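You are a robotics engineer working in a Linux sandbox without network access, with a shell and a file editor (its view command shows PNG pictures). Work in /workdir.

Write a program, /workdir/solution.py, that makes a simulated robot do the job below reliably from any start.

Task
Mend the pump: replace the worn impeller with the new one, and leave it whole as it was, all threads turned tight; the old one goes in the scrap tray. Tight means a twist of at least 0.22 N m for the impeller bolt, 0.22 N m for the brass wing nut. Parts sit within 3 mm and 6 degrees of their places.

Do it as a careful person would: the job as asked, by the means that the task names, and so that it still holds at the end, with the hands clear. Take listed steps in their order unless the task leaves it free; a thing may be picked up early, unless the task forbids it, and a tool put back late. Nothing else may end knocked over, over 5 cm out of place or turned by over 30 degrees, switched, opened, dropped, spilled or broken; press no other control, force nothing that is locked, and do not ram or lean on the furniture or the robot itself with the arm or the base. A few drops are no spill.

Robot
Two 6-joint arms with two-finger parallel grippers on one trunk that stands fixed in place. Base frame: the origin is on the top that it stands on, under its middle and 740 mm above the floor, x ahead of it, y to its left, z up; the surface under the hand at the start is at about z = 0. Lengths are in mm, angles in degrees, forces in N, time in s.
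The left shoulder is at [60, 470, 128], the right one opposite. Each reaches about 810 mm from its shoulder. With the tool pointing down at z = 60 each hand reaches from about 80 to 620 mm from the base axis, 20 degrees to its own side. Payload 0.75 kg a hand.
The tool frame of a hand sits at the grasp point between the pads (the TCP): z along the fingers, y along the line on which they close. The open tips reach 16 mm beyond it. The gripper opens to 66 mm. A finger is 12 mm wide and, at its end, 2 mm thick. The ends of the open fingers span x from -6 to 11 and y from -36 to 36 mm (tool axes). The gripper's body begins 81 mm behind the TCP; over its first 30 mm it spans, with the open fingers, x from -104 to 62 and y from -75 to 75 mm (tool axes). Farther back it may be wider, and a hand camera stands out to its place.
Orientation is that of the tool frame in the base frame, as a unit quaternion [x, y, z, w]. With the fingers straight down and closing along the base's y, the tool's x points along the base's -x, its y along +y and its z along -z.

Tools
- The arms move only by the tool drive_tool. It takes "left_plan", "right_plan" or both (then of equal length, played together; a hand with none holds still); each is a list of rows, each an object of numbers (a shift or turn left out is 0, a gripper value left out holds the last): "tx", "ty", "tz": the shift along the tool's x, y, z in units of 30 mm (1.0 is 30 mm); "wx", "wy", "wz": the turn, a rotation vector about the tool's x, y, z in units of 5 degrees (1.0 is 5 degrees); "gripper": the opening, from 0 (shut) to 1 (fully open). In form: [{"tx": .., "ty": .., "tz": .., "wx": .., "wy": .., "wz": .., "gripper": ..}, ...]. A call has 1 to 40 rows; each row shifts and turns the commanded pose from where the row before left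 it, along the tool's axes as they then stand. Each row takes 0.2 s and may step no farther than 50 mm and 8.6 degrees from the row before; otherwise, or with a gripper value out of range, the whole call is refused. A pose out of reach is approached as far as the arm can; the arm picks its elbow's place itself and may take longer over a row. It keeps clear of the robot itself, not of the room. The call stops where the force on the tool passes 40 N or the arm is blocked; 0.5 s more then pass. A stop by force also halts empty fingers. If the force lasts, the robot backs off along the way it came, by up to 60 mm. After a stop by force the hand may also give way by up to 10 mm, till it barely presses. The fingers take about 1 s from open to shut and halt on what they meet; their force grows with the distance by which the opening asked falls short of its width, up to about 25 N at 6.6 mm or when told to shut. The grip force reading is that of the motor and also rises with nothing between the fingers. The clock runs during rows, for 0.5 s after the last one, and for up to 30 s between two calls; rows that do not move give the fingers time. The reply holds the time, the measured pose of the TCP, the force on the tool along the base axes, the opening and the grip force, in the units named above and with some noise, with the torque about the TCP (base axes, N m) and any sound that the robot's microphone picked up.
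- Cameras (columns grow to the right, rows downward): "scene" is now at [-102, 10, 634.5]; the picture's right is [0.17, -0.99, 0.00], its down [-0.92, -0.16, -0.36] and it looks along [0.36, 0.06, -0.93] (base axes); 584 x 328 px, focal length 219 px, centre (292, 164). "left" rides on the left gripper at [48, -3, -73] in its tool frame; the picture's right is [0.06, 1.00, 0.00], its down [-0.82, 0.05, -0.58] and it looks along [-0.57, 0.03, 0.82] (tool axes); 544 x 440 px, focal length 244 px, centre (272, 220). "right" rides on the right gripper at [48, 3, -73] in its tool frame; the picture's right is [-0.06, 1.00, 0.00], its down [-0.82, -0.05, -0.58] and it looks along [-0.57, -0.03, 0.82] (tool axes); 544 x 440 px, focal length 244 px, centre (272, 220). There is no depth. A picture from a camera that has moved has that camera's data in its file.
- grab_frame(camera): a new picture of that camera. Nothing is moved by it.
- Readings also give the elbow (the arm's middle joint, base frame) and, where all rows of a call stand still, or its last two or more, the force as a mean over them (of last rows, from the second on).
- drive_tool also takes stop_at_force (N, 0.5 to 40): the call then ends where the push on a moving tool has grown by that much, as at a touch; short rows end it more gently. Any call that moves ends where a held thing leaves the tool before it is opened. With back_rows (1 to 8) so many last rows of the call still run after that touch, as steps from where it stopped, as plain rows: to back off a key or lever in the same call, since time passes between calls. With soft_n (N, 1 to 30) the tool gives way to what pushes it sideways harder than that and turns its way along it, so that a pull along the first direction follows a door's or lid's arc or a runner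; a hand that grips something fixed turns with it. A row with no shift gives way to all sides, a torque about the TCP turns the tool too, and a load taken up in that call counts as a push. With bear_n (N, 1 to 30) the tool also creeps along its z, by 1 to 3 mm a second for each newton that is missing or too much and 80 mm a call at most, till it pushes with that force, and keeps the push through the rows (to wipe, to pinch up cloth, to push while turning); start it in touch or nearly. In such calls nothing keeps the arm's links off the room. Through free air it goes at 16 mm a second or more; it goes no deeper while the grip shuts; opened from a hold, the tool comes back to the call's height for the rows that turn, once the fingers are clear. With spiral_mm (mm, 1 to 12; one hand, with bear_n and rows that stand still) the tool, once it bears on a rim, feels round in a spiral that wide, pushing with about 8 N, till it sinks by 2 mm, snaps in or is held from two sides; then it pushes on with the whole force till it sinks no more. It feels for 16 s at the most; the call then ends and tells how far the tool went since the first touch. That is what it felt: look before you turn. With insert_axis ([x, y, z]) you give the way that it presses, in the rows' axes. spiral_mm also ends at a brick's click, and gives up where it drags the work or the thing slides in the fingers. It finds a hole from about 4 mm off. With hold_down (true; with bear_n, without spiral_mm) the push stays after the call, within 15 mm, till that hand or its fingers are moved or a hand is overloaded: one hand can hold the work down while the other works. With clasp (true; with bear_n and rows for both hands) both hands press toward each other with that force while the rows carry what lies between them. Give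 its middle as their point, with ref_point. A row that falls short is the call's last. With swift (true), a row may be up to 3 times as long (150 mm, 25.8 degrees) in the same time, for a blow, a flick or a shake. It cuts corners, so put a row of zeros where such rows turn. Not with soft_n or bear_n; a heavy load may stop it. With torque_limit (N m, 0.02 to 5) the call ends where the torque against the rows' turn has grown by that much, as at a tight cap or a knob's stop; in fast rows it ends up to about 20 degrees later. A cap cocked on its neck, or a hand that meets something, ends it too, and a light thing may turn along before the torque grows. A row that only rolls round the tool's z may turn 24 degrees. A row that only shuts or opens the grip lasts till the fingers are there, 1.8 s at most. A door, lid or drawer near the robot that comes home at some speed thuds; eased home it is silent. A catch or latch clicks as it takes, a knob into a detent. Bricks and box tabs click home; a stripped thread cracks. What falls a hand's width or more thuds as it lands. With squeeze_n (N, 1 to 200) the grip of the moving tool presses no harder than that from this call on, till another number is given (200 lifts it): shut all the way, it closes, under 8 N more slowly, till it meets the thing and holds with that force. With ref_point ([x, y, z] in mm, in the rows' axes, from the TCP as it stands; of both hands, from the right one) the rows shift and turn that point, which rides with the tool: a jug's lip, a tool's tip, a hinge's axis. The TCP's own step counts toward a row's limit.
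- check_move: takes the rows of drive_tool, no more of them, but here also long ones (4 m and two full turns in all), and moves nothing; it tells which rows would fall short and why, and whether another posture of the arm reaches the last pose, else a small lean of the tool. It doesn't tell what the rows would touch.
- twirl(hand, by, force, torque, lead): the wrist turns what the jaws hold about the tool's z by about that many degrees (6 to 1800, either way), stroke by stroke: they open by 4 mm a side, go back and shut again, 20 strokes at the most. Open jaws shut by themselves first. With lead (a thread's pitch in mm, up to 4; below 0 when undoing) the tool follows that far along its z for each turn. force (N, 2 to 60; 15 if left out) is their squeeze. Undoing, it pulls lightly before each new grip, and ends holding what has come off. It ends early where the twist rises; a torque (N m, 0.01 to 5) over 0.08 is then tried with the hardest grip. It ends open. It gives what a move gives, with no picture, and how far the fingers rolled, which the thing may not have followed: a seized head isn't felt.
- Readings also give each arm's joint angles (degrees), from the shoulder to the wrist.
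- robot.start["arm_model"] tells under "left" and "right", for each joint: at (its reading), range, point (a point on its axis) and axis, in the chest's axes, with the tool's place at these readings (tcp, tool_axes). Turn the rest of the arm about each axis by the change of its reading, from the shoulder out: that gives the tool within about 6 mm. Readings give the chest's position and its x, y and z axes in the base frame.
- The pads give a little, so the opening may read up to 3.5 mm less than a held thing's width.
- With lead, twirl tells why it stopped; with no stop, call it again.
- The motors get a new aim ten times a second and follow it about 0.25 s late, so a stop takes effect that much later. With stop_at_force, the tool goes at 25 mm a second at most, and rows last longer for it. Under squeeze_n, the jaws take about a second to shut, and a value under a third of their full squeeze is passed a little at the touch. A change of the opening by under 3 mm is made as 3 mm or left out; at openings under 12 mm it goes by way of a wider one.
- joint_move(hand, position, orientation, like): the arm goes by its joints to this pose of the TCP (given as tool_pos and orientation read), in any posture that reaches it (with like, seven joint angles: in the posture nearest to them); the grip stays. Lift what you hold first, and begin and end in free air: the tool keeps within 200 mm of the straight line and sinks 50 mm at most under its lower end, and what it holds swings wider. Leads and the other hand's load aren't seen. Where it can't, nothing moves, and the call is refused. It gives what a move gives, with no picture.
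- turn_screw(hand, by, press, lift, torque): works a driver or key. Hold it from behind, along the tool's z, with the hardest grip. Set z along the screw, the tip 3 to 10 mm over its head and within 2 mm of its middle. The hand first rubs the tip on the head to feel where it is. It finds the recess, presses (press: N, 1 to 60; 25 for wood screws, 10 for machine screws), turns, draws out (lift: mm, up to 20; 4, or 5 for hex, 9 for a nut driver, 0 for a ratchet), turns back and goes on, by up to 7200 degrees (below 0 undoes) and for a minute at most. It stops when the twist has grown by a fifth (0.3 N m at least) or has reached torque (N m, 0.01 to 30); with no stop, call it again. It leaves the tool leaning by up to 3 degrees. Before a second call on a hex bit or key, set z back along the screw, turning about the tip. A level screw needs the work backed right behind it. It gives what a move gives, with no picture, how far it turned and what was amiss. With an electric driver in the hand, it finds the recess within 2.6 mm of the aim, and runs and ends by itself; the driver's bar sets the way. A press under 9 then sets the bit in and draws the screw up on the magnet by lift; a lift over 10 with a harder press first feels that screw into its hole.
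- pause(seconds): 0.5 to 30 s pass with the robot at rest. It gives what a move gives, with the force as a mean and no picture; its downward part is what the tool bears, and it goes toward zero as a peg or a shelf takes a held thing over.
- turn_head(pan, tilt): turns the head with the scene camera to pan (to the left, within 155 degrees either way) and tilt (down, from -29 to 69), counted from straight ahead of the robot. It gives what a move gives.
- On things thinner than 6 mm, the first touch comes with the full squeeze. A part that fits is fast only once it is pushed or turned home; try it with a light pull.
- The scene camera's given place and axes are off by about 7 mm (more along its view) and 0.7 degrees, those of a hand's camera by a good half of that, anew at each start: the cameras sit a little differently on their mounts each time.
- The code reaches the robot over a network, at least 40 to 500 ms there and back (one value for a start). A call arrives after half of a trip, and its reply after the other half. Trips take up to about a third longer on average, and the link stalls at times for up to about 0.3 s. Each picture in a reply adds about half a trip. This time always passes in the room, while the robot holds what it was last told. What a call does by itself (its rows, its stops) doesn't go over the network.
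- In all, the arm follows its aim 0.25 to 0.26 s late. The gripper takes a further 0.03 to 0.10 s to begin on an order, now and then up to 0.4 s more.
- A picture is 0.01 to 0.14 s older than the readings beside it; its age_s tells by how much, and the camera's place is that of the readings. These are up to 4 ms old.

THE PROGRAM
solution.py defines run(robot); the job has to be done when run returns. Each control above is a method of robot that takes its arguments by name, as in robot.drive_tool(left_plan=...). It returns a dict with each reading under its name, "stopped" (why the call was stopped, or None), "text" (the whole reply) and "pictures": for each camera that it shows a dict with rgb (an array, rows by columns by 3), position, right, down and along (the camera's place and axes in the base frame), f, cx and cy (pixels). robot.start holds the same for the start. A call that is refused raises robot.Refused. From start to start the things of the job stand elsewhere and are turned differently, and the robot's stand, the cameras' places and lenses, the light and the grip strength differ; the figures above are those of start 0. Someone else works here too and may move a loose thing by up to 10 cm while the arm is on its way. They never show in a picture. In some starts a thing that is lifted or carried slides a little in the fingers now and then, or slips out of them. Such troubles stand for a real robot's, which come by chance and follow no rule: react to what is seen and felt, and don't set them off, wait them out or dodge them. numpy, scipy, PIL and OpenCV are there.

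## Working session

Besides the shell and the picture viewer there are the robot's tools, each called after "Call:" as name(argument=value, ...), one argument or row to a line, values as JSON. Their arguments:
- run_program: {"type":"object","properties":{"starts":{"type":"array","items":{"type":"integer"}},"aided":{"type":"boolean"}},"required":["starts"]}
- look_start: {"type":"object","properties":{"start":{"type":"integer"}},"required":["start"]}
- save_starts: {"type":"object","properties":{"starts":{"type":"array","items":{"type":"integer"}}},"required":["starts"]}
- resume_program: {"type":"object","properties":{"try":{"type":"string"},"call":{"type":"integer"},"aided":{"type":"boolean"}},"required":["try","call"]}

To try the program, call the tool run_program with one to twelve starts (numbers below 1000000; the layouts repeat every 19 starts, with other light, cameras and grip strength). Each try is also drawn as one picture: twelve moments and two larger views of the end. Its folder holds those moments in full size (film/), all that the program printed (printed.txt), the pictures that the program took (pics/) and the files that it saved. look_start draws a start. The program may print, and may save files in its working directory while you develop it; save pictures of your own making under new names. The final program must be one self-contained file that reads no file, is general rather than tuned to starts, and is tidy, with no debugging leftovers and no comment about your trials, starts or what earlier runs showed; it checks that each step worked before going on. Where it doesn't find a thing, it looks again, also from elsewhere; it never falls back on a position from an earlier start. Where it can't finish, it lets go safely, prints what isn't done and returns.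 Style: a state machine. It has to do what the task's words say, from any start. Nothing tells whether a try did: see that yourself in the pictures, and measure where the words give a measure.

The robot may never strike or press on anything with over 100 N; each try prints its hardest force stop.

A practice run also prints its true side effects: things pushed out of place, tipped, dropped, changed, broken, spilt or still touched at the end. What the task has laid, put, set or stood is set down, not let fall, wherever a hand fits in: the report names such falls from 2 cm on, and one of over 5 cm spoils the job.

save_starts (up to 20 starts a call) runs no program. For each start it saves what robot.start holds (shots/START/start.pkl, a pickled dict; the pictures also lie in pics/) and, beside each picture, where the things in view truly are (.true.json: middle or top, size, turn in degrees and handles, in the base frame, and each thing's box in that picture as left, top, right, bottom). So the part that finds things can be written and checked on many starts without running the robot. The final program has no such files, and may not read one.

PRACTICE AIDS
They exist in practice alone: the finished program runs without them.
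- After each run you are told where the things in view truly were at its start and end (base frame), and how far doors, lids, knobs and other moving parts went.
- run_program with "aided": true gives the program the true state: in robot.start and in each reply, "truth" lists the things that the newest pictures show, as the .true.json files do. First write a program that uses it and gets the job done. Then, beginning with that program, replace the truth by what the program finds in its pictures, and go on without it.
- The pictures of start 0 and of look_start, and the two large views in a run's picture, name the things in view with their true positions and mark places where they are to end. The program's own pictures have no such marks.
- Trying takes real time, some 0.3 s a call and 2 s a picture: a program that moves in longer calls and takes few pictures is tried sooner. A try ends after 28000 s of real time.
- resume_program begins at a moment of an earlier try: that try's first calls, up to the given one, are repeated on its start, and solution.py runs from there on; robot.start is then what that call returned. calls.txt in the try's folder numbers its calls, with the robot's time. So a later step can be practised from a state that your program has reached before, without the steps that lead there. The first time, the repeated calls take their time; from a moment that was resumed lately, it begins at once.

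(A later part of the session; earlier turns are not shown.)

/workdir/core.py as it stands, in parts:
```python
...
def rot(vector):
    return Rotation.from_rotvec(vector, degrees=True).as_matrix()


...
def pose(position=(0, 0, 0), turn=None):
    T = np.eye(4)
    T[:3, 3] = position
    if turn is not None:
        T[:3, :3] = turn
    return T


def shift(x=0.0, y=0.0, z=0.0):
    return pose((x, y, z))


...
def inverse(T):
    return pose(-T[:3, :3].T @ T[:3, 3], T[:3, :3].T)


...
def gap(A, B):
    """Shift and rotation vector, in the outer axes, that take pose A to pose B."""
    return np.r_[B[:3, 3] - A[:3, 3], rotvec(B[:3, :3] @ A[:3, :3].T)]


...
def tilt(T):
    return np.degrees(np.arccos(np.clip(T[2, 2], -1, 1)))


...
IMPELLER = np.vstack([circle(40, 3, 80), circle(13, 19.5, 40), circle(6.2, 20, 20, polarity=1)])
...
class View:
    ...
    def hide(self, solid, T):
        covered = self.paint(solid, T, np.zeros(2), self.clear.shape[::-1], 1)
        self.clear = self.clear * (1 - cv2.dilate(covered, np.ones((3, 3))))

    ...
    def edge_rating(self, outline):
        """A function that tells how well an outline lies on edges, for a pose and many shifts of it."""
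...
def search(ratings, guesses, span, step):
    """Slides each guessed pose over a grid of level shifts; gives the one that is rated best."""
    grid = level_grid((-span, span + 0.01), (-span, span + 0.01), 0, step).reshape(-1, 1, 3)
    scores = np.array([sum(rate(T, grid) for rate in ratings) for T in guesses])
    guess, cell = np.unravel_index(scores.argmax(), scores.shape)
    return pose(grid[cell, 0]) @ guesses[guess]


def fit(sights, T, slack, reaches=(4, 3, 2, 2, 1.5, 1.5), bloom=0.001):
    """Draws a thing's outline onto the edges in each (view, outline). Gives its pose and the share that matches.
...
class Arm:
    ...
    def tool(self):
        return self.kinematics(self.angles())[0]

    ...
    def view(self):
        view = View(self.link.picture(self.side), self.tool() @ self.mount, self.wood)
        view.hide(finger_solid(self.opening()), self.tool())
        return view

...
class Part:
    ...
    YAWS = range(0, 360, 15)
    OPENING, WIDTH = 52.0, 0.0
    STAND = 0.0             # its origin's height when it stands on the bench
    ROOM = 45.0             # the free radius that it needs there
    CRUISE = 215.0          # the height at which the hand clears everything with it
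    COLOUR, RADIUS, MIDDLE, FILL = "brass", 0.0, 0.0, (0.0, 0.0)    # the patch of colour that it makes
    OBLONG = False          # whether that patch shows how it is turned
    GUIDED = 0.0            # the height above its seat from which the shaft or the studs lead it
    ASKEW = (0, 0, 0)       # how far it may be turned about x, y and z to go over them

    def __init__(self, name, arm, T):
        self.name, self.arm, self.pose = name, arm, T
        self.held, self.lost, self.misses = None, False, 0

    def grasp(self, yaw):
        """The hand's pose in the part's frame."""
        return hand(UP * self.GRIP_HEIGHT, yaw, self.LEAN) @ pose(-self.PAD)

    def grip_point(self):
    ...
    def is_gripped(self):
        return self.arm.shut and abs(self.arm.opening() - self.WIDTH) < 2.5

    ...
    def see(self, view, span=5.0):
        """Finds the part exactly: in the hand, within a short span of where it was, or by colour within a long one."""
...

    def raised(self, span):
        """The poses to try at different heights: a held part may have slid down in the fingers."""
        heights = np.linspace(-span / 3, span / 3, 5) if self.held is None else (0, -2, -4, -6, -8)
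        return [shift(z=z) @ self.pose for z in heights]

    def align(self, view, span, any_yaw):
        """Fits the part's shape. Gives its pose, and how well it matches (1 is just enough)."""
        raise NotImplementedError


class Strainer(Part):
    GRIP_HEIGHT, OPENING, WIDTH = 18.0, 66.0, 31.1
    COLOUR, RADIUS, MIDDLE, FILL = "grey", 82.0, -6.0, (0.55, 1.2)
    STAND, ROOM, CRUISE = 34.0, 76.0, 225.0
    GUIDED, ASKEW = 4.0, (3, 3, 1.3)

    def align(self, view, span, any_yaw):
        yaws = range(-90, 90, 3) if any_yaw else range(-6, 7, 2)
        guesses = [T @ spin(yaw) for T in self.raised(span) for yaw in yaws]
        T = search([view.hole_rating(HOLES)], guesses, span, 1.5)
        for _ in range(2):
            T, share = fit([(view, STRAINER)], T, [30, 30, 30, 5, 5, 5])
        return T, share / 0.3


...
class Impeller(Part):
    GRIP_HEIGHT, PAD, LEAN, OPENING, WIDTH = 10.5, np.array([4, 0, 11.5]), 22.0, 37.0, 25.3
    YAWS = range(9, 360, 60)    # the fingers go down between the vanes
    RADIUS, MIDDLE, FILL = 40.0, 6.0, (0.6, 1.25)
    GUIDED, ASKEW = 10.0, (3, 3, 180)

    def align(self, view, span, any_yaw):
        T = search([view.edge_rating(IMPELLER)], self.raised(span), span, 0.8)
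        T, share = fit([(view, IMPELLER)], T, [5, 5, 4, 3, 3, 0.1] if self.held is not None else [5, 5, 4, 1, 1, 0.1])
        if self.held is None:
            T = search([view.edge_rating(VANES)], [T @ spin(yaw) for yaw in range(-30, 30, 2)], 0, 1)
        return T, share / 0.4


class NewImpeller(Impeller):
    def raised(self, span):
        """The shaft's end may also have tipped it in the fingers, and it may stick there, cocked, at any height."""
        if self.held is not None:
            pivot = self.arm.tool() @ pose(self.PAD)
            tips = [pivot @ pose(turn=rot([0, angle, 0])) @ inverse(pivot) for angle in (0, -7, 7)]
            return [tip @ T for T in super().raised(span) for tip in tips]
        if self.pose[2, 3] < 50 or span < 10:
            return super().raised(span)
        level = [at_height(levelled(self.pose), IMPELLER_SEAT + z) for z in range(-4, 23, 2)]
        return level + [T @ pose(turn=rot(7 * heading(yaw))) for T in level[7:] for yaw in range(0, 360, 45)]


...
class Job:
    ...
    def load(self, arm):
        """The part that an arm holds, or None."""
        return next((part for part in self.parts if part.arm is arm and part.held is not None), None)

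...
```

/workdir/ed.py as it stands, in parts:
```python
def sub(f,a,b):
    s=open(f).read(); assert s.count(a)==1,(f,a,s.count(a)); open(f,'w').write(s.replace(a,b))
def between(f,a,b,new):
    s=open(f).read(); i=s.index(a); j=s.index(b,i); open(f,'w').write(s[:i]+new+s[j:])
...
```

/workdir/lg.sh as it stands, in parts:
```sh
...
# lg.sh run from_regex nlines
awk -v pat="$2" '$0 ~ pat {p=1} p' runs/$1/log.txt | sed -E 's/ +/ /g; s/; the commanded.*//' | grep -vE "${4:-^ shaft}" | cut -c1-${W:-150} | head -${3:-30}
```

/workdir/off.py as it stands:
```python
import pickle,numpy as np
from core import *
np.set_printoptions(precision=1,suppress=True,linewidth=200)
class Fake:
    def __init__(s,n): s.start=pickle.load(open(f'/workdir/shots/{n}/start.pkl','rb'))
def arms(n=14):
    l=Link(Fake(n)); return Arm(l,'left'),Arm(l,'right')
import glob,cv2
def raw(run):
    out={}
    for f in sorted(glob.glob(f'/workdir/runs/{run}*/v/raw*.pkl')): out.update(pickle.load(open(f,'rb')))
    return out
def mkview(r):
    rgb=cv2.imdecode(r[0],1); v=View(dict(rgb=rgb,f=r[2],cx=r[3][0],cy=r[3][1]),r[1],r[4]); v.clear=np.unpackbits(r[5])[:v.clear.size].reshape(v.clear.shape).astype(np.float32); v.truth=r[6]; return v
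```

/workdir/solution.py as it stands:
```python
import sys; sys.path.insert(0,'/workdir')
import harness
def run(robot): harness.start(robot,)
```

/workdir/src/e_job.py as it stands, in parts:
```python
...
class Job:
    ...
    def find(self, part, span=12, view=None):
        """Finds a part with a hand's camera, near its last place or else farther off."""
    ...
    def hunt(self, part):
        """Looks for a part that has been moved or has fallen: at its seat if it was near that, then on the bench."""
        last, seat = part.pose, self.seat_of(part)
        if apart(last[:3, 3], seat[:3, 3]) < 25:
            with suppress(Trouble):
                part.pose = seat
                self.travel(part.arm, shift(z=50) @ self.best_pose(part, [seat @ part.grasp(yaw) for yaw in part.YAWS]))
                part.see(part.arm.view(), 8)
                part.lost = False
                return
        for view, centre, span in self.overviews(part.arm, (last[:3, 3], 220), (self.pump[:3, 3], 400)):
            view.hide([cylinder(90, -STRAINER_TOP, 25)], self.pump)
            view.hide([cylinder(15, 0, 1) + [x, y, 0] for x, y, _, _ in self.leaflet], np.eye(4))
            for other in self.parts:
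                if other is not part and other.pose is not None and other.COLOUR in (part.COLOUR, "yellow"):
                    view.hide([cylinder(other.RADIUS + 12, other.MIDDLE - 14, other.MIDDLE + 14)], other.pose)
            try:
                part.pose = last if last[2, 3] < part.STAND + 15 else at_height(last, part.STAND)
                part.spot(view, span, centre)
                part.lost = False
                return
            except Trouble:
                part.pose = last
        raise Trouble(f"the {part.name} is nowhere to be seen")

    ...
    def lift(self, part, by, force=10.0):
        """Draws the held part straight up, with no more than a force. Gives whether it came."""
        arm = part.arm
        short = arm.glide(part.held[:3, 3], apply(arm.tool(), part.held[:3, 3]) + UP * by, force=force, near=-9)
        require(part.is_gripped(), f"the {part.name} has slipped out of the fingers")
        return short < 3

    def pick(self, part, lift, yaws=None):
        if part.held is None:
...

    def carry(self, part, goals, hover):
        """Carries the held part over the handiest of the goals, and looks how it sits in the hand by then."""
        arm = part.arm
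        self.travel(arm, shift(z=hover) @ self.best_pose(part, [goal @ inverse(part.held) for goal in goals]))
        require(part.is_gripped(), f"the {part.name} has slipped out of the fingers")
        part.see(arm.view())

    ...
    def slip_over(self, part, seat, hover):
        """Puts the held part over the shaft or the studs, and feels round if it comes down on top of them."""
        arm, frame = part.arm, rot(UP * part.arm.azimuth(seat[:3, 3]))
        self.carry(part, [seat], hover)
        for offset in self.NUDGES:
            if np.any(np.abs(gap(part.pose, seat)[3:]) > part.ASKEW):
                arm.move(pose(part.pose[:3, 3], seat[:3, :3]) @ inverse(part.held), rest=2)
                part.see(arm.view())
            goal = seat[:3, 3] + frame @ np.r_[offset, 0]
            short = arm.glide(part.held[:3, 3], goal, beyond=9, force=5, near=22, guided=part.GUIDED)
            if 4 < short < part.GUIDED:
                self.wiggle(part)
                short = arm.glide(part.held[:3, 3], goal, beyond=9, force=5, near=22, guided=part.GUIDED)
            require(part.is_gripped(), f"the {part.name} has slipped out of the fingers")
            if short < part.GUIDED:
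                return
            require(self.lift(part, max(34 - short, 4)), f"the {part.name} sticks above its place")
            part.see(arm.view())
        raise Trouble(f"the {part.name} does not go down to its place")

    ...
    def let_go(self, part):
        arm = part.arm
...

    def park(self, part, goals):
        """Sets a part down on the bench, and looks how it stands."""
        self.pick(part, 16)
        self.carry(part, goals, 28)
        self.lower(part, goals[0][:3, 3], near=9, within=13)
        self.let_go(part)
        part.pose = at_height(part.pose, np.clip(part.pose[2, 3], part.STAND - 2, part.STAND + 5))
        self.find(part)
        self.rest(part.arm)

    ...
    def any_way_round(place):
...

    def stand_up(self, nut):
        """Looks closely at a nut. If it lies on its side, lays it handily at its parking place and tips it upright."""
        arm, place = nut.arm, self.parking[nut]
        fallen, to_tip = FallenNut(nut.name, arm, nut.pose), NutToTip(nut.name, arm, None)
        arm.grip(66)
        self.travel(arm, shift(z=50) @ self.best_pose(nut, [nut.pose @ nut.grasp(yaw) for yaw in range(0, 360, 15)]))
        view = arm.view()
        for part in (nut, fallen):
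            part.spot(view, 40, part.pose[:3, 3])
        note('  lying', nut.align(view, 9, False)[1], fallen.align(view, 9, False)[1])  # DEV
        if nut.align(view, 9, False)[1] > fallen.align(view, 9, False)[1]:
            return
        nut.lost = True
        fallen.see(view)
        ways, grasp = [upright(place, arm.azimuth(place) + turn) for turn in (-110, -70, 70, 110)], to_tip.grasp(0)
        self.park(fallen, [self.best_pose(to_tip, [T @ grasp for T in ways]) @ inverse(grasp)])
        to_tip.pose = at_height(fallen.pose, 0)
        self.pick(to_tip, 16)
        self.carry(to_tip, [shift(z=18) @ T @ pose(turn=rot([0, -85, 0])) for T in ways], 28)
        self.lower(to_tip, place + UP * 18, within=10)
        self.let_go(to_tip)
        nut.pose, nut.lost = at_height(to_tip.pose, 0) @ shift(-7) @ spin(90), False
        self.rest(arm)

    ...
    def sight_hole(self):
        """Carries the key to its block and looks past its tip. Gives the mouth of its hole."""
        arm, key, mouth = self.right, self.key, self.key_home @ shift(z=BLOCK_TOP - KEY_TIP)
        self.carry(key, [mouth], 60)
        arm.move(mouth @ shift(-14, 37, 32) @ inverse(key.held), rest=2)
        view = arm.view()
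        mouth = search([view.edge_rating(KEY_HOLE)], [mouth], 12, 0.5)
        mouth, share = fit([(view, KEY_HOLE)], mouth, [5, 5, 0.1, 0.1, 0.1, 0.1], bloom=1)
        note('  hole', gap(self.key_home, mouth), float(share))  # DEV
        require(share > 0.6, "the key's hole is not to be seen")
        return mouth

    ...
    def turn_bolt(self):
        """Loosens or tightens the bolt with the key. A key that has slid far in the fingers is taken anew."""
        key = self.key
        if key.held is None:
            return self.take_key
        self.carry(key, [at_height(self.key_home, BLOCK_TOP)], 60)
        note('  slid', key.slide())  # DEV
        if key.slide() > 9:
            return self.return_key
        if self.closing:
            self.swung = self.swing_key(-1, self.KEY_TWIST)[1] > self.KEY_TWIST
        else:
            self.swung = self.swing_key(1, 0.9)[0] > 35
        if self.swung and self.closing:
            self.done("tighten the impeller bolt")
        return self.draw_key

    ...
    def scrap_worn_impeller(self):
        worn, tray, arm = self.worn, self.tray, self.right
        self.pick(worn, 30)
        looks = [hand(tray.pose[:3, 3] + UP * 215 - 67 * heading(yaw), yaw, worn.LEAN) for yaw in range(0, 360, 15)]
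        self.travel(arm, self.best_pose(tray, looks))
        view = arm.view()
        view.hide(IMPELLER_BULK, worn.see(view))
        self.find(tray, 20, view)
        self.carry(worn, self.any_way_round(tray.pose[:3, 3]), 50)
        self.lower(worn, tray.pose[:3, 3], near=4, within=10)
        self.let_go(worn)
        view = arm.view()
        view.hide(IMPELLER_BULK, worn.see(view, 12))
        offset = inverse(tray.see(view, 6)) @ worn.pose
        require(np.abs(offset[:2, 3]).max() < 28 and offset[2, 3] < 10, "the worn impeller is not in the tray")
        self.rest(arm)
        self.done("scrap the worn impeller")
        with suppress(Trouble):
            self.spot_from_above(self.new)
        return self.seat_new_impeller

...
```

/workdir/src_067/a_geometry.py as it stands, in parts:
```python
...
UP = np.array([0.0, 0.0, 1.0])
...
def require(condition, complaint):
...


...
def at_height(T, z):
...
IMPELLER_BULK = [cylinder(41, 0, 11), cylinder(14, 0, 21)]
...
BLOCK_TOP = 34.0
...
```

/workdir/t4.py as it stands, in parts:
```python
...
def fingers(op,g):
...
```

```bash
cd /workdir && export OMP_NUM_THREADS=1 && cat harness.py | head -90; ls runs/073_start245 | head -30
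```

```text
"""dev harness: logs, checkpoints, annotated views"""
import sys, os, pickle, traceback, numpy as np, cv2
import core
np.set_printoptions(precision=2, suppress=True, linewidth=220)
def start(robot, resume=None, until=None, patch=None, truth=False, state=None):
    LOG=open('log.txt','w'); TR=open('trace.txt','w'); views=[]; J=[None]
    def note(*a): print(*[round(float(x),2) if isinstance(x,(float,np.floating)) else x for x in a],file=LOG,flush=True)
    core.note=note
    call0=core.Link.call
    def call(self,name,**k):
        r=call0(self,name,**k); self.calls=getattr(self,'calls',0)+1
        if name=='drive_tool':
            s='left' if 'left_plan' in k else 'right'; rows=k[s+'_plan']; ask=np.sum([[w.get(n,0)*30 for n in ('tx','ty','tz')] for w in rows],0); g=lambda n:' '.join(f'{x:.1f}' for x in np.ravel(r[s+'_'+n]))
            print(self.calls,s[0],len(rows),'ask',' '.join(f'{x:.1f}' for x in core.Rotation.from_quat(r[s+'_orientation']).apply(ask)),'p',g('tool_pos'),'F',g('contact_force'),'M',' '.join(f'{x:.2f}' for x in r[s+'_ft_torque']),'o',g('opening'),g('grip_force'),'q',g('joint angles'),[l[:120] for l in r['text'].split('\n') if 'reach' in l or 'short' in l] or '',file=TR,flush=True)
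        for l in r['text'].split('\n'):
            if 'sound' in l or 'heard' in l or 'microphone' in l: note('   SOUND',l[:150])
        return r
    core.Link.call=call
    init0=core.View.__init__
    def init(self,*a,**k):
        init0(self,*a,**k)
        if J[0] is not None: self.n=J[0].link.calls; self.truth=J[0].link.reading.get('truth'); views.append(self)
    core.View.__init__=init
    def flush():
        os.makedirs('v',exist_ok=True)
        for v in views:
            if not hasattr(v,'fits') and not hasattr(v,'matched'): continue
            im=cv2.resize(v.rgb,None,fx=2,fy=2,interpolation=cv2.INTER_CUBIC).copy()
            last={}
            for o,T,ok in getattr(v,'fits',[]): last[len(o)]=(o,T,ok)
            for o,T,ok in last.values():
                for u,k in zip(v.trace(o,T)[1],ok):
                    if abs(u).max()<5000: cv2.circle(im,(int(u[0]*2),int(u[1]*2)),1,(0,255,0) if k else (255,0,0),-1)
            if hasattr(v,'matched'):
                for P in v.matched[0]: cv2.polylines(im,[cv2.convexHull((v.project(core.apply(v.matched[1],P))*2).clip(-5000,5000).astype(np.int32))],True,(0,255,255),1)
            cv2.imwrite(f'v/{v.n:04d}.jpg',im[...,::-1],[1,88])
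        pickle.dump({v.n:(cv2.imencode('.png',v.rgb)[1],v.camera,v.focal,v.centre,v.wood,np.packbits(v.clear>.5),v.truth) for v in views},open(f'v/raw{J[0].link.calls:04d}.pkl','wb'))
        views.clear()
    class Stop(Exception): pass
    def checkpoint(self,st):
        flush(); l=self.link; r,l.robot=l.robot,None; rd=l.reading; l.reading={k:v for k,v in rd.items() if k!='pictures'}
        pickle.dump((self,st.__name__),open(f'cp{l.calls:04d}_{st.__name__}.pkl','wb')); l.robot,l.reading=r,rd
        note('==',st.__name__,'call',l.calls,'t',rd['t'])
        if until and (st.__name__ in until.split() or until=='next') and l.calls>first: raise Stop()
    core.Job.checkpoint=checkpoint
    def tr(self,part):
        if not truth: return ''
        r=self.link.call('grab_frame',camera=part.arm.side if part is not self.bolt or self.key.held is None else 'right')
        nm=part.name.split()[-1]; ts=[t for t in r.get('truth',[]) if t['name'].endswith(nm) and 'centre' in t]
        ts.sort(key=lambda t:core.apart(t['centre'],part.pose[:3,3]))
        return [(t['centre'],t['yaw'],t['tilt']) for t in ts[:1]]
    core.Job.truth=tr
    if resume:
        import glob
        c=[pickle.load(open(glob.glob('/workdir/runs/'+r+'*.pkl')[0],'rb')) for r in resume.split()]
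        job,name=min(c,key=lambda x:abs(x[0].link.reading['t']-robot.start['t'])); job.link.robot=robot; job.link.reading.update(robot.start)
    else:
        job=core.Job(robot); name='look_over_bench'; job.link.calls=0
    J[0]=job; first=job.link.calls
    try:
        if patch: patch(job,note)
        if state!='none': job.run(getattr(job,state or name))
    except Stop: pass
    except Exception: traceback.print_exc(limit=-4,file=sys.stdout)
    flush(); note('end call',job.link.calls,'t',job.link.reading['t'])
calls.txt
cp0000_look_over_bench.pkl
cp0006_calibrate_cameras.pkl
cp0012_survey_pump.pkl
cp0024_undo_nut.pkl
cp0118_park_nut.pkl
cp0143_undo_nut.pkl
cp0234_park_nut.pkl
cp0261_lift_strainer.pkl
cp0294_park_strainer.pkl
cp0321_take_key.pkl
cp0359_turn_bolt.pkl
cp0418_draw_key.pkl
cp0425_return_key.pkl
cp0480_undo_bolt.pkl
cp0587_lift_worn_impeller.pkl
cp0622_scrap_worn_impeller.pkl
cp0624_scrap_worn_impeller.pkl
cp0639_scrap_worn_impeller.pkl
cp0654_scrap_worn_impeller.pkl
cp0669_scrap_worn_impeller.pkl
cp0684_scrap_worn_impeller.pkl
cp0699_scrap_worn_impeller.pkl
cp0714_scrap_worn_impeller.pkl
film
film.png
log.txt
pics
printed.txt
solution.py
```

```bash
cd /workdir && export OMP_NUM_THREADS=1 && cat > t100.py <<'EOF'
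from off import *
import core,time
core.note=lambda *a:None
R=raw('073_start245')
job,_=pickle.load(open('runs/073_start245/cp0624_scrap_worn_impeller.pkl','rb'))
w=job.worn; arm=w.arm
for k in (624,639,654):
  v=mkview(R[k]); tool=v.camera@inverse(arm.mount)
  w.pose=tool@w.held
  pivot=tool@pose(w.PAD)
  for H,A in (((0,-2,-4,-6,-8),(0,)),(range(0,-13,-2),(0,)),(range(0,-13,-2),(0,-7,7)),(range(0,-13,-2),(0,-7,7,-14,14))):
    t=time.time()
    g=[pivot@pose(turn=rot([0,a,0]))@inverse(pivot)@shift(z=z)@w.pose for z in H for a in A]
    T=search([v.edge_rating(IMPELLER)],g,5,0.8)
    T0=T
    T,share=fit([(v,IMPELLER)],T,[5,5,4,3,3,0.1])
    print(k,len(g),gap(inverse(tool)@w.pose,inverse(tool)@T0),gap(inverse(tool)@w.pose,inverse(tool)@T),round(share/0.4,2),round(tilt(T),1),round(time.time()-t,2))
EOF
python3 t100.py
```

```text
624 5 [ 2.3 -0.3  7.7 -0.  -0.  -0. ] [ 2.1 -0.2  7.   1.1 -2.2 -0.5] 0.78 2.6 0.04
624 7 [ 2.3 -0.3  7.7 -0.  -0.  -0. ] [ 2.1 -0.2  7.   1.1 -2.2 -0.5] 0.78 2.6 0.05
624 21 [ 1.1 -0.4  5.9  0.  -7.  -0. ] [  0.5  -0.8   7.    3.2 -10.4  -1.6] 1.46 11.1 0.1
624 35 [ -0.5  -0.8   6.2   0.  -14.   -0. ] [  0.3  -0.8   6.8   2.5 -11.2  -1.4] 1.57 11.7 0.11
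639 5 [ 2.5  0.2  5.4 -0.  -0.  -0. ] [ 2.2  0.2  6.8  0.2 -2.6 -0. ] 0.82 2.8 0.03
639 7 [ 2.5  0.2  5.4 -0.  -0.  -0. ] [ 2.2  0.2  6.8  0.2 -2.6 -0. ] 0.82 2.8 0.03
639 21 [ 1.1 -0.2  6.  -0.  -7.  -0. ] [ 0.9 -0.3  6.6  1.5 -9.1 -0.7] 1.26 9.4 0.07
639 35 [ -0.5  -0.6   6.2  -0.  -14.   -0. ] [  0.3  -0.5   5.5   1.8 -12.4  -1. ] 1.37 12.7 0.1
654 5 [ 3.2  0.2  7.3 -0.  -0.  -0. ] [ 2.3  0.3  6.7 -0.  -2.3  0. ] 0.81 2.0 0.03
654 7 [ 3.2  0.2  7.3 -0.  -0.  -0. ] [ 2.3  0.3  6.7 -0.  -2.3  0. ] 0.81 2.0 0.03
654 21 [ 1.2 -0.9  8.1 -0.  -7.  -0. ] [  0.6  -0.7   6.9   2.9 -10.3  -1.3] 1.62 10.7 0.07
654 35 [  0.1  -1.    6.   -0.  -14.   -0. ] [  0.1  -1.1   7.    2.1 -14.1  -1.2] 1.33 14.0 0.11
```

```bash
cd /workdir && for s in 246 247 249; do echo "#### $s"; grep -n -B7 -A6 TROUBLE runs/073_start$s/log.txt | sed -E 's/ +/ /g' | cut -c1-170 | head -24; done
```

```text
#### 246
321- glide 35 5.05 6.1 [[-0.3, -0.0, 0.0, 0.5, -0.1], [0.5, 0.4, 0.5, 0.7, 0.4], [-9.5, -10.6, -12.0, -13.0, -14.2]]
322- glide 13 5.65 10.6 [[-0.2, 0.3, 0.5, 1.5, 2.0], [0.3, 0.2, 0.3, 0.1, -0.2], [2.7, 1.3, 0.8, 1.0, 1.0]]
323- see hex key [ 263.52 -196.25 6.12] 4 0.3 d [-3.26 -0.21 1.17] 1.29
324-== seat_strainer call 1118 t 1492.0
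325- best -0.25 -45
326- see strainer [225.58 269.18 34.53] 91 0.6 d [-7.04 2.03 0.46] 0.19
327- spot strainer [204.06 273.66 28.07] 0.54
328:TROUBLE Trouble('the strainer is not where it was expected')
329-== seat_strainer call 1121 t 1496.6
330- spot strainer [179.87 295.35 28.07] 1.03
331- best -0.2 -60
332- see strainer [177.39 296.34 35.08] 91 0.1 d [-2.48 0.99 1.01] 2.75
333- see strainer [177.47 296.24 35.76] 91 0.1 d [ 0.07 -0.1 0.68] 2.6
334- glide 12 6.0 6.5 [[-0.1, -0.4, 0.2, 0.4, -0.5], [0.1, 0.4, 0.5, 0.6, 0.3], [4.9, 3.7, 2.3, 1.3, -0.0]]
#### 247
341- see right wing nut [ 350.34 -390.58 0.36] 172 0.0 d [-1.39 0.14 0.19] 1.37
342- glide 11 9.0 8.4 [[-3.3, -1.3, -0.8, -1.5, -1.5], [-0.2, -0.2, -0.4, 0.1, -0.2], [-10.0, -7.6, -4.3, -1.1, 2.1]]
343- see strainer [139.43 97.49 143.51] 90 0.3 d [ 1.02 -0.31 1.38] 2.39
344- see right wing nut [131.95 43.11 179.1 ] -39 2.6 d [-0.07 0.12 -0.4 ] 1.3
345- stud [-0.03 -1.15 -0. ] 0.79 0.4
346- glide 27 7.35 9.4 [[-0.6, -0.6, -0.6, -0.6, -0.6], [0.1, 0.1, 0.1, 0.1, 0.1], [0.5, 0.5, 0.5, 0.5, 0.5]]
347- STOP stopped in row 1 (right hand): the force on the tool passed its limit at 40 N (the readings are from after the stop); the commanded pose is now the measured one
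348:TROUBLE Trouble('stopped in row 1 (right hand): the force on the tool passed its limit at 40 N (the readings are from after the stop); the commanded pose is now the m
349-== start_nut call 1312 t 1815.8
350- glide 4 None 21.0 [[0.0, -0.1, -0.1, -0.1], [0.0, -0.0, -0.1, -0.0], [-30.0, -29.9, -29.8, -29.7]]
351-== tighten_nut call 1320 t 1829.6
352- see strainer [138.9 97.44 143.42] 90 0.2 d [ 0.49 -0.35 1.28] 2.03
353- see right wing nut [137.86 34.75 151.65] -28 0.0 d [-1.22 -0.69 -0.08] 1.31
354- best -5.43 -28
#### 249
138- glide 7 7.5 7.5 [[-1.5, -1.1, -0.3, -0.8, -0.3], [-0.3, -0.3, -0.3, -0.5, -0.5], [-16.6, -12.2, -5.1, -3.0, 2.1]]
139-== return_key call 423 t 564.9
140- best -4.28 0
141- shaft 0.92 1.0
142- see hex key [ 254.46 -191.16 91.52] 0 2.7 d [ 2.2 -0.84 -3.52] 1.19
143- hole [ 6.09 0.4 30. 0. -0. -0. ] 1.0
144- glide 14 3.8 9.7 [[0.7, -0.3, 0.1, 0.0, 0.1], [-0.5, -0.7, -0.7, -0.9, -0.9], [9.8, 7.7, 7.5, 7.0, 7.0]]
145:TROUBLE Trouble('the key has come down beside its hole')
146-== return_key call 441 t 583.2
147- glide 7 7.4 7.5 [[-0.9, -1.2, -0.6, -0.4, 0.0], [-0.3, 0.5, 0.2, -0.0, 0.4], [-9.9, -7.9, -5.0, -2.9, -0.2]]
148- best -4.0 0
149- shaft 1.0 1.0
150- see hex key [ 256.92 -190.62 95.68] 1 1.5 d [2.46 0.74 1.4 ] 1.19
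151- hole [ 5.94 -0.19 30. 0. -0. -0. ] 1.0
```

```bash
cd /workdir && awk '$1>=1296 && $1<=1322' runs/073_start247/trace.txt | cut -c1-175; grep -i -E "force|hardest" runs/073_start247/*.txt | grep -v "trace.txt\|calls.txt" | cut -c1-200 | head -5; sed -n '1311,1314p' runs/073_start247/calls.txt | cut -c1-250; grep -c "passed its limit" runs/07*/log.txt runs/06[4-9]*/log.txt | grep -v ":0"
```

```text
1296 r 1 ask -0.3 -0.0 -1.0 p 133.4 46.8 170.8 F 4.3 25.1 6.7 M -0.31 0.08 0.01 o 14.8 31.0 q 82.0 35.5 0.0 48.1 -0.1 96.0 -58.8 
1297 r 1 ask -0.2 -0.1 -1.0 p 133.0 46.3 169.2 F 3.8 24.4 7.5 M -0.33 0.10 -0.01 o 15.0 30.6 q 82.0 35.5 0.0 48.5 -0.1 95.9 -58.8 
1298 r 1 ask 0.1 0.2 -1.0 p 133.0 46.3 169.2 F 2.7 23.0 6.3 M -0.34 0.12 0.02 o 15.0 31.3 q 82.0 35.5 0.0 48.6 -0.1 95.8 -58.8 
1299 r 1 ask 0.1 0.2 -1.0 p 133.0 46.3 169.3 F 1.9 17.1 3.5 M -0.36 0.10 0.00 o 15.0 30.6 q 82.0 35.4 0.0 48.6 -0.1 95.8 -58.8 
1300 r 1 ask 0.1 0.3 -1.0 p 132.9 46.1 168.4 F 4.0 22.9 8.0 M -0.36 0.09 -0.01 o 15.0 30.9 q 82.0 35.4 0.0 48.9 -0.1 95.6 -58.8 
1301 r 1 ask 0.1 0.4 -1.0 p 132.9 46.1 168.4 F 4.1 20.4 9.7 M -0.46 0.07 0.02 o 15.0 30.8 q 82.0 35.3 0.0 49.0 -0.1 95.5 -58.8 
1302 r 1 ask 0.1 0.4 -1.0 p 132.9 46.1 168.5 F 3.1 19.7 8.5 M -0.42 0.10 -0.01 o 15.0 31.1 q 82.0 35.3 0.0 49.0 -0.1 95.5 -58.8 
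1303 r 1 ask 0.1 0.3 -1.0 p 132.9 46.0 168.5 F 2.4 21.0 10.1 M -0.44 0.05 0.01 o 15.0 31.5 q 82.0 35.2 0.0 49.2 -0.1 95.3 -58.8 
1304 r 1 ask 0.1 0.4 -1.0 p 132.9 46.0 168.5 F 1.3 13.9 8.5 M -0.49 0.04 -0.05 o 15.0 31.0 q 82.0 35.2 0.0 49.2 -0.1 95.3 -58.8 
1305 r 1 ask 0.1 0.4 -1.0 p 132.9 46.0 168.5 F 0.2 -1.7 -0.3 M -0.20 0.03 0.03 o 15.0 30.9 q 82.0 35.1 0.0 49.3 -0.1 95.2 -58.8 
1306 r 1 ask 0.1 0.4 -1.0 p 132.9 46.0 168.5 F 0.9 4.4 5.7 M -0.47 0.10 0.01 o 15.0 30.8 q 82.0 35.1 0.0 49.3 -0.1 95.2 -58.7 
1307 r 1 ask 0.1 0.4 -1.0 p 132.9 46.0 168.5 F 1.5 12.4 10.3 M -0.55 0.11 0.03 o 15.0 31.0 q 82.0 35.1 0.0 49.3 -0.1 95.2 -58.7 
1308 r 1 ask 0.1 0.4 -1.0 p 132.9 46.0 168.5 F 0.1 -2.2 3.6 M -0.42 0.05 -0.04 o 15.0 31.3 q 82.0 35.1 0.0 49.3 -0.1 95.2 -58.7 
1309 r 1 ask 0.1 0.4 -1.0 p 132.9 46.0 168.5 F -1.3 6.4 9.4 M -0.52 0.03 -0.01 o 15.0 31.5 q 82.0 35.1 0.0 49.3 -0.1 95.1 -58.7 
1310 r 10 ask 0.0 0.0 0.0 p 136.0 43.9 167.7 F 1.3 3.7 11.5 M -0.05 -0.10 0.10 o 15.0 30.9 q 81.7 35.0 0.0 49.6 -0.3 95.4 121.0 
1311 r 1 ask 0.0 -0.1 3.0 p 136.0 43.8 167.8 F -1.2 -14.7 -1.6 M 0.22 -0.14 0.10 o 15.0 30.9 q 81.7 35.0 0.0 49.6 -0.3 95.4 121.2 
1312 r 1 ask 0.0 -0.1 3.0 p 135.9 43.8 167.7 F 1.8 9.7 5.7 M 0.15 -0.21 0.02 o 15.0 31.0 q 81.7 35.1 0.0 49.5 -0.3 95.6 121.2 
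1313 l 4 ask -1.7 -4.3 -3.3 p 235.4 457.0 317.9 F 6.9 1.0 8.7 M -0.06 0.37 -0.06 o 52.0 0.0 q 7.3 -31.7 0.0 101.6 -2.9 109.9 3.0 
1314 r 1 ask 0.0 -0.1 3.0 p 135.9 43.8 167.8 F -3.5 -23.9 -15.2 M 0.61 -0.30 -0.03 o 15.0 31.4 q 81.7 35.2 0.0 49.3 -0.3 95.8 121.2 
1315 r 1 ask 0.0 -0.1 3.0 p 136.0 43.8 167.8 F -5.1 -26.1 -17.9 M 0.66 -0.26 0.00 o 15.0 31.1 q 81.7 35.6 0.0 48.6 -0.2 96.4 121.2 
1316 r 1 ask -0.0 -0.0 3.0 p 136.0 43.9 167.8 F -4.2 -26.5 -21.0 M 0.64 -0.29 0.02 o 15.0 31.3 q 81.7 36.0 0.0 47.8 -0.2 97.1 121.2 
1317 r 1 ask 0.5 -1.8 -24.2 p 135.8 44.0 167.7 F 1.3 19.5 20.0 M -0.26 0.13 -0.01 o 15.0 30.5 q 81.8 36.0 0.0 47.9 -0.5 97.1 121.2 
1318 r 2 ask 0.0 0.0 0.0 p 135.5 43.9 167.6 F 0.1 7.7 4.1 M -0.17 -0.09 -0.06 o 32.9 0.0 q 81.8 35.9 0.0 48.2 -0.5 96.8 121.2 
1319 r 3 ask -0.5 2.0 33.1 p 136.0 41.7 188.8 F -3.4 -25.1 -10.5 M 0.37 0.02 0.00 o 32.9 0.0 q 81.8 38.9 0.0 38.7 -0.7 105.4 121.1 
1320 r 19 ask 154.2 -462.9 118.1 p 238.7 -448.7 320.4 F -4.7 0.7 -10.6 M -0.04 -0.31 -0.06 o 32.9 0.0 q 4.7 -31.8 0.0 101.2 2.1 108.8 5.8 
1321 r 2 ask 0.0 0.0 0.0 p 238.6 -448.7 320.8 F -5.4 -0.4 -9.6 M 0.06 -0.37 -0.04 o 51.9 0.1 q 4.7 -31.7 0.0 101.1 2.1 108.9 5.8 
1322 r 20 ask -206.2 437.5 -121.0 p 137.1 49.2 203.8 F 2.2 11.6 8.1 M -0.33 0.14 0.04 o 51.9 0.0 q 81.6 36.5 0.0 40.0 0.0 101.6 31.1 
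runs/073_start247/log.txt:   STOP stopped in row 1 (right hand): the force on the tool passed its limit at 40 N (the readings are from after the stop); the commanded pose is now the measured one
runs/073_start247/log.txt:TROUBLE Trouble('stopped in row 1 (right hand): the force on the tool passed its limit at 40 N (the readings are from after the stop); the commanded pose is now the measured 
runs/073_start247/printed.txt:start_nut: stopped in row 1 (right hand): the force on the tool passed its limit at 40 N (the readings are from after the stop); the commanded pose is now the measured on
1311 1814.4 s drive_tool
1312 1815.8 s drive_tool
1313 1817.5 s drive_tool
1314 1818.4 s drive_tool
runs/073_start247/log.txt:2
```

```bash
cd /workdir && cp -r src src_073 && cat > e23.py <<'EOF'
from ed import *
sub(D,'''    ASKEW = (0, 0, 0)       # how far it may be turned about x, y and z to go over them
''','''    ASKEW = (0, 0, 0)       # how far it may be turned about x, y and z to go over them
    TIPS = (0,)             # the angles by which it may tip between the pads
''')
between(D,'''    def raised(self, span):
        """The poses to try at different heights: a held''','''    def align(self, view, span, any_yaw):
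        """Fits the part's shape.''','''    def glance(self, view, span=5.0):
        """Sees the part if it can, and else leaves it where it is thought to be."""
        with suppress(Trouble):
            self.see(view, span)
        return self.pose

    def raised(self, span):
        """The poses to try at different heights. A held part may have slid down and tipped in the fingers."""
        if self.held is None:
            return [shift(z=z) @ self.pose for z in np.linspace(-span / 3, span / 3, 5)]
        pivot = self.arm.tool() @ pose(self.PAD)
        tips = [pivot @ pose(turn=rot([0, angle, 0])) @ inverse(pivot) for angle in self.TIPS]
        return [tip @ shift(z=z) @ self.pose for z in range(0, -11, -2) for tip in tips]

''')
sub(D,'''    GUIDED, ASKEW = 4.0, (3, 3, 1.3)
''','''    GUIDED, ASKEW, TIPS = 4.0, (3, 3, 1.3), (0, -5, 5, -10, 10)
''')
sub(D,'''    GUIDED, ASKEW = 10.0, (3, 3, 180)
''','''    GUIDED, ASKEW, TIPS = 10.0, (3, 3, 180), (0, -7, 7, -14, 14)
''')
between(D,'''        """The shaft's end may also have tipped it''','''        level = [at_height''','''        """On the shaft it may stick, cocked, at any height."""
        if self.held is not None or self.pose[2, 3] < 50 or span < 10:
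            return super().raised(span)
''')
sub(E,'''            with suppress(Trouble):
                part.see(part.arm.view(), 3)
        part.held''','''            part.glance(part.arm.view(), 3)
        part.held''')
sub(E,'''        """Carries the held part over the handiest of the goals, and looks how it sits in the hand by then."""''','''        """Carries the held part over the handiest of the goals. Gives the view of it from there."""''')
sub(E,'''        require(part.is_gripped(), f"the {part.name} has slipped out of the fingers")
        part.see(arm.view())

    def lower''','''        require(part.is_gripped(), f"the {part.name} has slipped out of the fingers")
        return arm.view()

    def lower''')
sub(E,'''        self.carry(part, [seat], hover)
''','''        part.see(self.carry(part, [seat], hover))
''')
sub(E,'''    def park(self, part, goals):
        """Sets a part down on the bench, and looks how it stands."""
        self.pick(part, 16)
        self.carry(part, goals, 28)
        self.lower(part, goals[0][:3, 3], near=9, within=13)
        self.let_go(part)
''','''    def set_down(self, part, goals, hover=28.0):
        """Sets the held part down, by feel, in the handiest of some poses at one place."""
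        part.glance(self.carry(part, goals, hover))
        self.lower(part, goals[0][:3, 3], near=9, within=15)
        self.let_go(part)

    def park(self, part, goals):
        """Sets a part down on the bench, and looks how it stands."""
        self.pick(part, 16)
        self.set_down(part, goals)
''')
sub(E,'''        self.carry(to_tip, [shift(z=18) @ T @ pose(turn=rot([0, -85, 0])) for T in ways], 28)
        self.lower(to_tip, place + UP * 18, within=10)
        self.let_go(to_tip)
''','''        self.set_down(to_tip, [shift(z=18) @ T @ pose(turn=rot([0, -85, 0])) for T in ways])
''')
sub(E,'''        self.carry(key, [mouth], 60)
''','''        key.see(self.carry(key, [mouth], 60))
''')
sub(E,'''        self.carry(key, [at_height(self.key_home, BLOCK_TOP)], 60)
''','''        key.see(self.carry(key, [at_height(self.key_home, BLOCK_TOP)], 60))
''')
sub(E,'''        view.hide(IMPELLER_BULK, worn.see(view))
        self.find(tray, 20, view)
        self.carry(worn, self.any_way_round(tray.pose[:3, 3]), 50)
        self.lower(worn, tray.pose[:3, 3], near=4, within=10)
        self.let_go(worn)
''','''        view.hide(IMPELLER_BULK, worn.glance(view))
        self.find(tray, 20, view)
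        self.set_down(worn, self.any_way_round(tray.pose[:3, 3]), 50)
''')
EOF
python3 e23.py && grep -n "self.carry\|\.carry(" src/e_job.py && grep -n "TRAY" src/a_geometry.py && cat ed.py mk.sh
```

```text
258:        part.see(self.carry(part, [seat], hover))
295:        part.glance(self.carry(part, goals, hover))
556:        key.see(self.carry(key, [mouth], 60))
645:        key.see(self.carry(key, [at_height(self.key_home, BLOCK_TOP)], 60))
192:TRAY = [np.array([(x, y, z) for x in (-62.5, 62.5) for y in (-62.5, 62.5) for z in (-4, 26)])]
201:TRAY_FLOOR = 4.0
def sub(f,a,b):
    s=open(f).read(); assert s.count(a)==1,(f,a,s.count(a)); open(f,'w').write(s.replace(a,b))
def between(f,a,b,new):
    s=open(f).read(); i=s.index(a); j=s.index(b,i); open(f,'w').write(s[:i]+new+s[j:])
A,B,C,D,E=['src/'+n for n in ('a_geometry.py','b_view.py','c_arm.py','d_parts.py','e_job.py')]
#!/bin/bash
# mk.sh [python kwargs for harness.start]
cd /workdir; cat src/[a-e]_*.py > core.py
cat > solution.py <<F
import sys; sys.path.insert(0,'/workdir')
import harness
def run(robot): harness.start(robot,$1)
F
python3 -c "import core"
```

```bash
cd /workdir && export OMP_NUM_THREADS=1 && ./mk.sh "" && cat > t101.py <<'EOF'
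from off import *
import core,time,os
core.note=lambda *a:None
for nm,attr in (('park_strainer','strainer'),('scrap_worn_impeller','worn')):
  out=[];t=time.time()
  for d in sorted(glob.glob('runs/07[23]_start*')+glob.glob('runs/067_start*')):
    cps=sorted(glob.glob(d+f'/cp*_{nm}.pkl'))
    if not cps: continue
    job,_=pickle.load(open(cps[0],'rb')); n=job.link.calls
    p=getattr(job,attr); arm=p.arm
    if p.held is None: continue
    f=[x for x in sorted(glob.glob(d+'/v/raw*.pkl')) if int(x[-8:-4])>n][0]
    R=pickle.load(open(f,'rb'))
    if not R: continue
    v=mkview(R[min(R)]); tool=v.camera@inverse(arm.mount); arm.tool=lambda tool=tool:tool
    res=[]
    for tips in ((0,),type(p).TIPS):
        p.TIPS=tips; p.pose=tool@p.held
        T,s=p.align(v,5,False); res.append((T,s))
    g=gap(res[0][0],res[1][0])
    out.append((d[-3:],round(res[0][1],2),round(res[1][1],2),g))
  print(nm,len(out),round((time.time()-t)/len(out),2),'min share',min(o[2] for o in out))
  for o in out:
    if np.abs(o[3][:3]).max()>0.8 or np.abs(o[3][3:]).max()>1.5 or o[2]<o[1]-0.15: print(*o)
EOF
python3 t101.py
```

```text
park_strainer 36 0.11 min share 1.28
scrap_worn_impeller 36 0.14 min share 0.21
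220 0.36 0.36 [ 0.9  4.7  8.7 14.3 -0.2  0.1]
222 0.36 0.5 [-0.9 -2.2  1.  -6.5  3.4  0.1]
223 0.21 0.36 [ -0.   -3.8  -1.2 -13.7  -0.3  -0. ]
224 0.29 0.21 [-2.9  6.5  9.4 14.3 -0.3  0.1]
225 0.5 0.36 [ 0.3 -2.3  0.9 -6.9  0.1 -0.2]
226 0.36 0.36 [ 1.2 11.5  8.1 11.9 -7.  -0.2]
227 0.21 0.29 [  5.8  -4.    6.5 -13.6  -0.4  -0. ]
229 0.21 0.21 [-8.  11.8 -0.2 13.9 -0.   0.1]
231 0.21 0.21 [ 5.4 11.1 10.8 14.  -3.4 -0.1]
232 0.07 0.29 [ 2.4 12.1 11.4 12.  -7.5 -0.1]
233 0.21 0.21 [ 5.2 12.2 10.2 13.4 -3.7  0. ]
234 0.36 0.5 [-0.3  1.   1.1  5.5 -3.3 -0. ]
235 0.43 0.36 [-2.5 -2.1 -1.4 -6.1 -0.8 -0. ]
236 0.14 0.29 [-5.5 10.4  7.2 14.   0.3 -0. ]
237 0.43 0.57 [ 4.8  1.8 -3.9 10.2 -9.9 -0.1]
238 0.21 0.36 [ 2.5 13.   6.2 12.1 -6.6 -0.1]
239 0.21 0.43 [ 0.  11.9 11.2 14.3 -0.1  0. ]
240 0.36 0.36 [-2.2 -3.5 -0.1 -6.4  1.5  0. ]
241 0.71 0.41 [ -4.5 -10.2   0.8   8.3  -3.5   0.1]
242 0.43 0.5 [ -0.   -4.9  -0.6 -13.1  -0.1  -0.1]
244 0.43 0.21 [-0.5 12.3 10.9 12.9 -3.9 -0. ]
244 0.5 0.43 [-1.7 13.3  9.5 13.6 -3.3 -0.1]
245 0.78 1.57 [ 1.4  1.   0.9  6.9 -6.   0.3]
246 0.43 0.57 [-0.3  3.7 -6.5  6.7  0.7 -0. ]
247 0.21 0.43 [-6.1 12.7  8.2 13.3  3.6  0.2]
249 0.29 0.36 [ 1.9 11.2  0.3 13.3 -3.5  0. ]
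251 0.36 0.21 [ 1.9 12.2 10.8 11.8 -7.5 -0.1]
252 0.14 0.36 [ 3.2  4.2 10.3 13.4 -3.7 -0.1]
253 0.43 0.36 [ 0.8  1.6 -0.2 12.4 -7.  -0.1]
254 0.64 0.43 [  1.3  -5.6   0.8 -14.5  -0.4   0. ]
```

```bash
cd /workdir && export OMP_NUM_THREADS=1 && sed -i 's/v=mkview(R\[min(R)\])/v=mkview(R[sorted(R)[min(len(R)-1,attr=="worn")]])/' t101.py && python3 t101.py
```

```text
park_strainer 36 0.11 min share 1.28
scrap_worn_impeller 36 0.14 min share 1.4
245 0.78 1.57 [ 1.4  1.   0.9  6.9 -6.   0.3]
```

```bash
cd /workdir && for f in runs/0{63,64,65,66,67,68,69,70,71,72,73}_start*/printed.txt; do [ -s $f ] && { r=$(echo $f | cut -d/ -f2); sort $f | uniq -c | grep -v "mended" | sed -E "s/^ +/$r /" | cut -c1-130; }; done 2>/dev/null | head -90
```

```text
063_start103 1 Not done: tighten the left wing nut, tighten the right wing nut
063_start103 1 start_nut: the left wing nut has slipped out of the fingers
063_start103 6 start_nut: the left wing nut is not where it was expected
063_start108 1 seat_strainer: the strainer is not where it was expected
063_start79 1 Not done: seat the new impeller, tighten the impeller bolt, seat the strainer, tighten the left wing nut, tighten th
063_start79 1 seat_new_impeller: stopped in row 1 (right hand): the held thing left the tool; the commanded pose is now the measur
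063_start79 1 seat_new_impeller: stopped in row 22 (right hand): the force on the tool passed its limit at 40 N (the readings are 
063_start79 1 seat_new_impeller: stopped in row 22 (right hand): the force on the tool passed its limit at 48 N (the readings are 
063_start79 1 seat_new_impeller: stopped in row 22 (right hand): the force on the tool passed its limit at 62 N (the readings are 
063_start79 1 seat_new_impeller: stopped in row 22 (right hand): the force on the tool passed its limit at 65 N (the readings are 
063_start79 2 seat_new_impeller: the new impeller does not go down to its place
063_start83 2 seat_new_impeller: the hand does not get down to the new impeller
063_start83 1 take_key: the key sticks in its block
063_start86 1 loosen_bolt: the impeller bolt is not where it was expected
064_start201 1 scrap_worn_impeller: the worn impeller stops 26 mm above its place
064_start203 1 Not done: tighten the impeller bolt, seat the strainer, tighten the left wing nut, tighten the right wing nut
064_start203 1 tighten_bolt: a place is out of the right arm's reach
064_start203 1 tighten_bolt: stopped in row 1 (right hand): the force on the tool passed its limit at 40 N (the readings are from 
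064_start203 2 tighten_bolt: stopped in row 2 (right hand): the force on the tool passed its limit at 40 N (the readings are from 
064_start203 1 tighten_bolt: stopped in row 4 (right hand): the force on the tool passed its limit at 40 N (the readings are from 
064_start203 1 tighten_bolt: the key sticks in the socket
064_start203 1 tighten_bolt: the key's shaft is not to be seen
064_start207 1 start_nut: the right wing nut is not where it was expected
064_start208 1 Not done: seat the new impeller, tighten the impeller bolt, seat the strainer, tighten the left wing nut, tighten t
064_start208 5 check_new_impeller: a place is out of the right arm's reach
064_start208 1 check_new_impeller: the new impeller is not where it was expected
064_start208 1 check_new_impeller: the new impeller is nowhere to be seen
064_start209 1 seat_strainer: the strainer does not go down to its place
064_start210 1 lift_worn_impeller: stopped in row 1 (right hand): the held thing left the tool; the commanded pose is now the meas
066_start212 2 start_nut: the hand does not get down to the right wing nut
066_start219 2 seat_new_impeller: the new impeller is not where it was expected
066_start220 1 Not done: scrap the worn impeller, seat the new impeller, tighten the impeller bolt, seat the strainer, tighten the
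066_start220 4 turn_bolt: there is no room to look at the key
067_start223 1 start_nut: stopped in row 1 (right hand): the held thing left the tool; the commanded pose is now the measured one
067_start223 1 start_nut: the left wing nut is not where it was expected
067_start225 1 seat_new_impeller: the new impeller is not where it was expected
067_start225 1 start_nut: a place is out of the left arm's reach
067_start226 1 seat_strainer: the strainer does not go down to its place
067_start228 1 turn_bolt: the key has missed the socket
067_start230 1 return_key: the key has come down beside its hole
067_start232 1 Not done: tighten the right wing nut
067_start232 1 seat_new_impeller: stopped in row 1 (right hand): the held thing left the tool; the commanded pose is now the measu
067_start232 1 start_nut: stopped in row 21 (right hand): the held thing left the tool; the commanded pose is now the measured one
067_start232 1 start_nut: the right wing nut has missed its thread
067_start232 3 start_nut: the right wing nut is nowhere to be seen
067_start232 1 start_nut: the right wing nut stops 10 mm above its place
067_start232 1 start_nut: the right wing nut stops 9 mm above its place
068_start232 1 Not done: tighten the right wing nut
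068_start232 7 start_nut: the right wing nut is not where it was expected
069_start232 1 Not done: tighten the right wing nut
069_start232 1 start_nut: stopped in row 6 (right hand): the held thing left the tool; the commanded pose is now the measured one
069_start232 1 start_nut: the right wing nut has slipped out of the fingers
069_start232 4 start_nut: the right wing nut is not where it was expected
069_start232 1 start_nut: the right wing nut stops 14 mm above its place
070_start232 1 start_nut: the right wing nut has slipped out of the fingers
070_start232 1 start_nut: the right wing nut stops 14 mm above its place
072_start234 1 start_nut: stopped in row 12 (right hand): the held thing left the tool; the commanded pose is now the measured one
072_start235 1 take_key: the key sticks in its block
072_start236 1 seat_new_impeller: the new impeller is not where it was expected
072_start242 1 turn_bolt: the key has missed the socket
072_start244 1 Not done: tighten the impeller bolt, seat the strainer, tighten the left wing nut, tighten the right wing nut
072_start244 1 screw_bolt: the fingers have missed the impeller bolt
072_start244 1 screw_bolt: the impeller bolt is not where it was expected
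072_start244 6 start_bolt: the left arm cannot get at the impeller bolt
073_start245 1 Not done: scrap the worn impeller, seat the new impeller, tighten the impeller bolt, seat the strainer, tighten the
073_start245 7 scrap_worn_impeller: the worn impeller is not where it was expected
073_start246 1 seat_strainer: the strainer is not where it was expected
073_start247 1 start_nut: stopped in row 1 (right hand): the force on the tool passed its limit at 40 N (the readings are from aft
073_start249 1 return_key: the key has come down beside its hole
```

```bash
cd /workdir && ./mk.sh "" && cat solution.py
```

```text
import sys; sys.path.insert(0,'/workdir')
import harness
def run(robot): harness.start(robot,)
```

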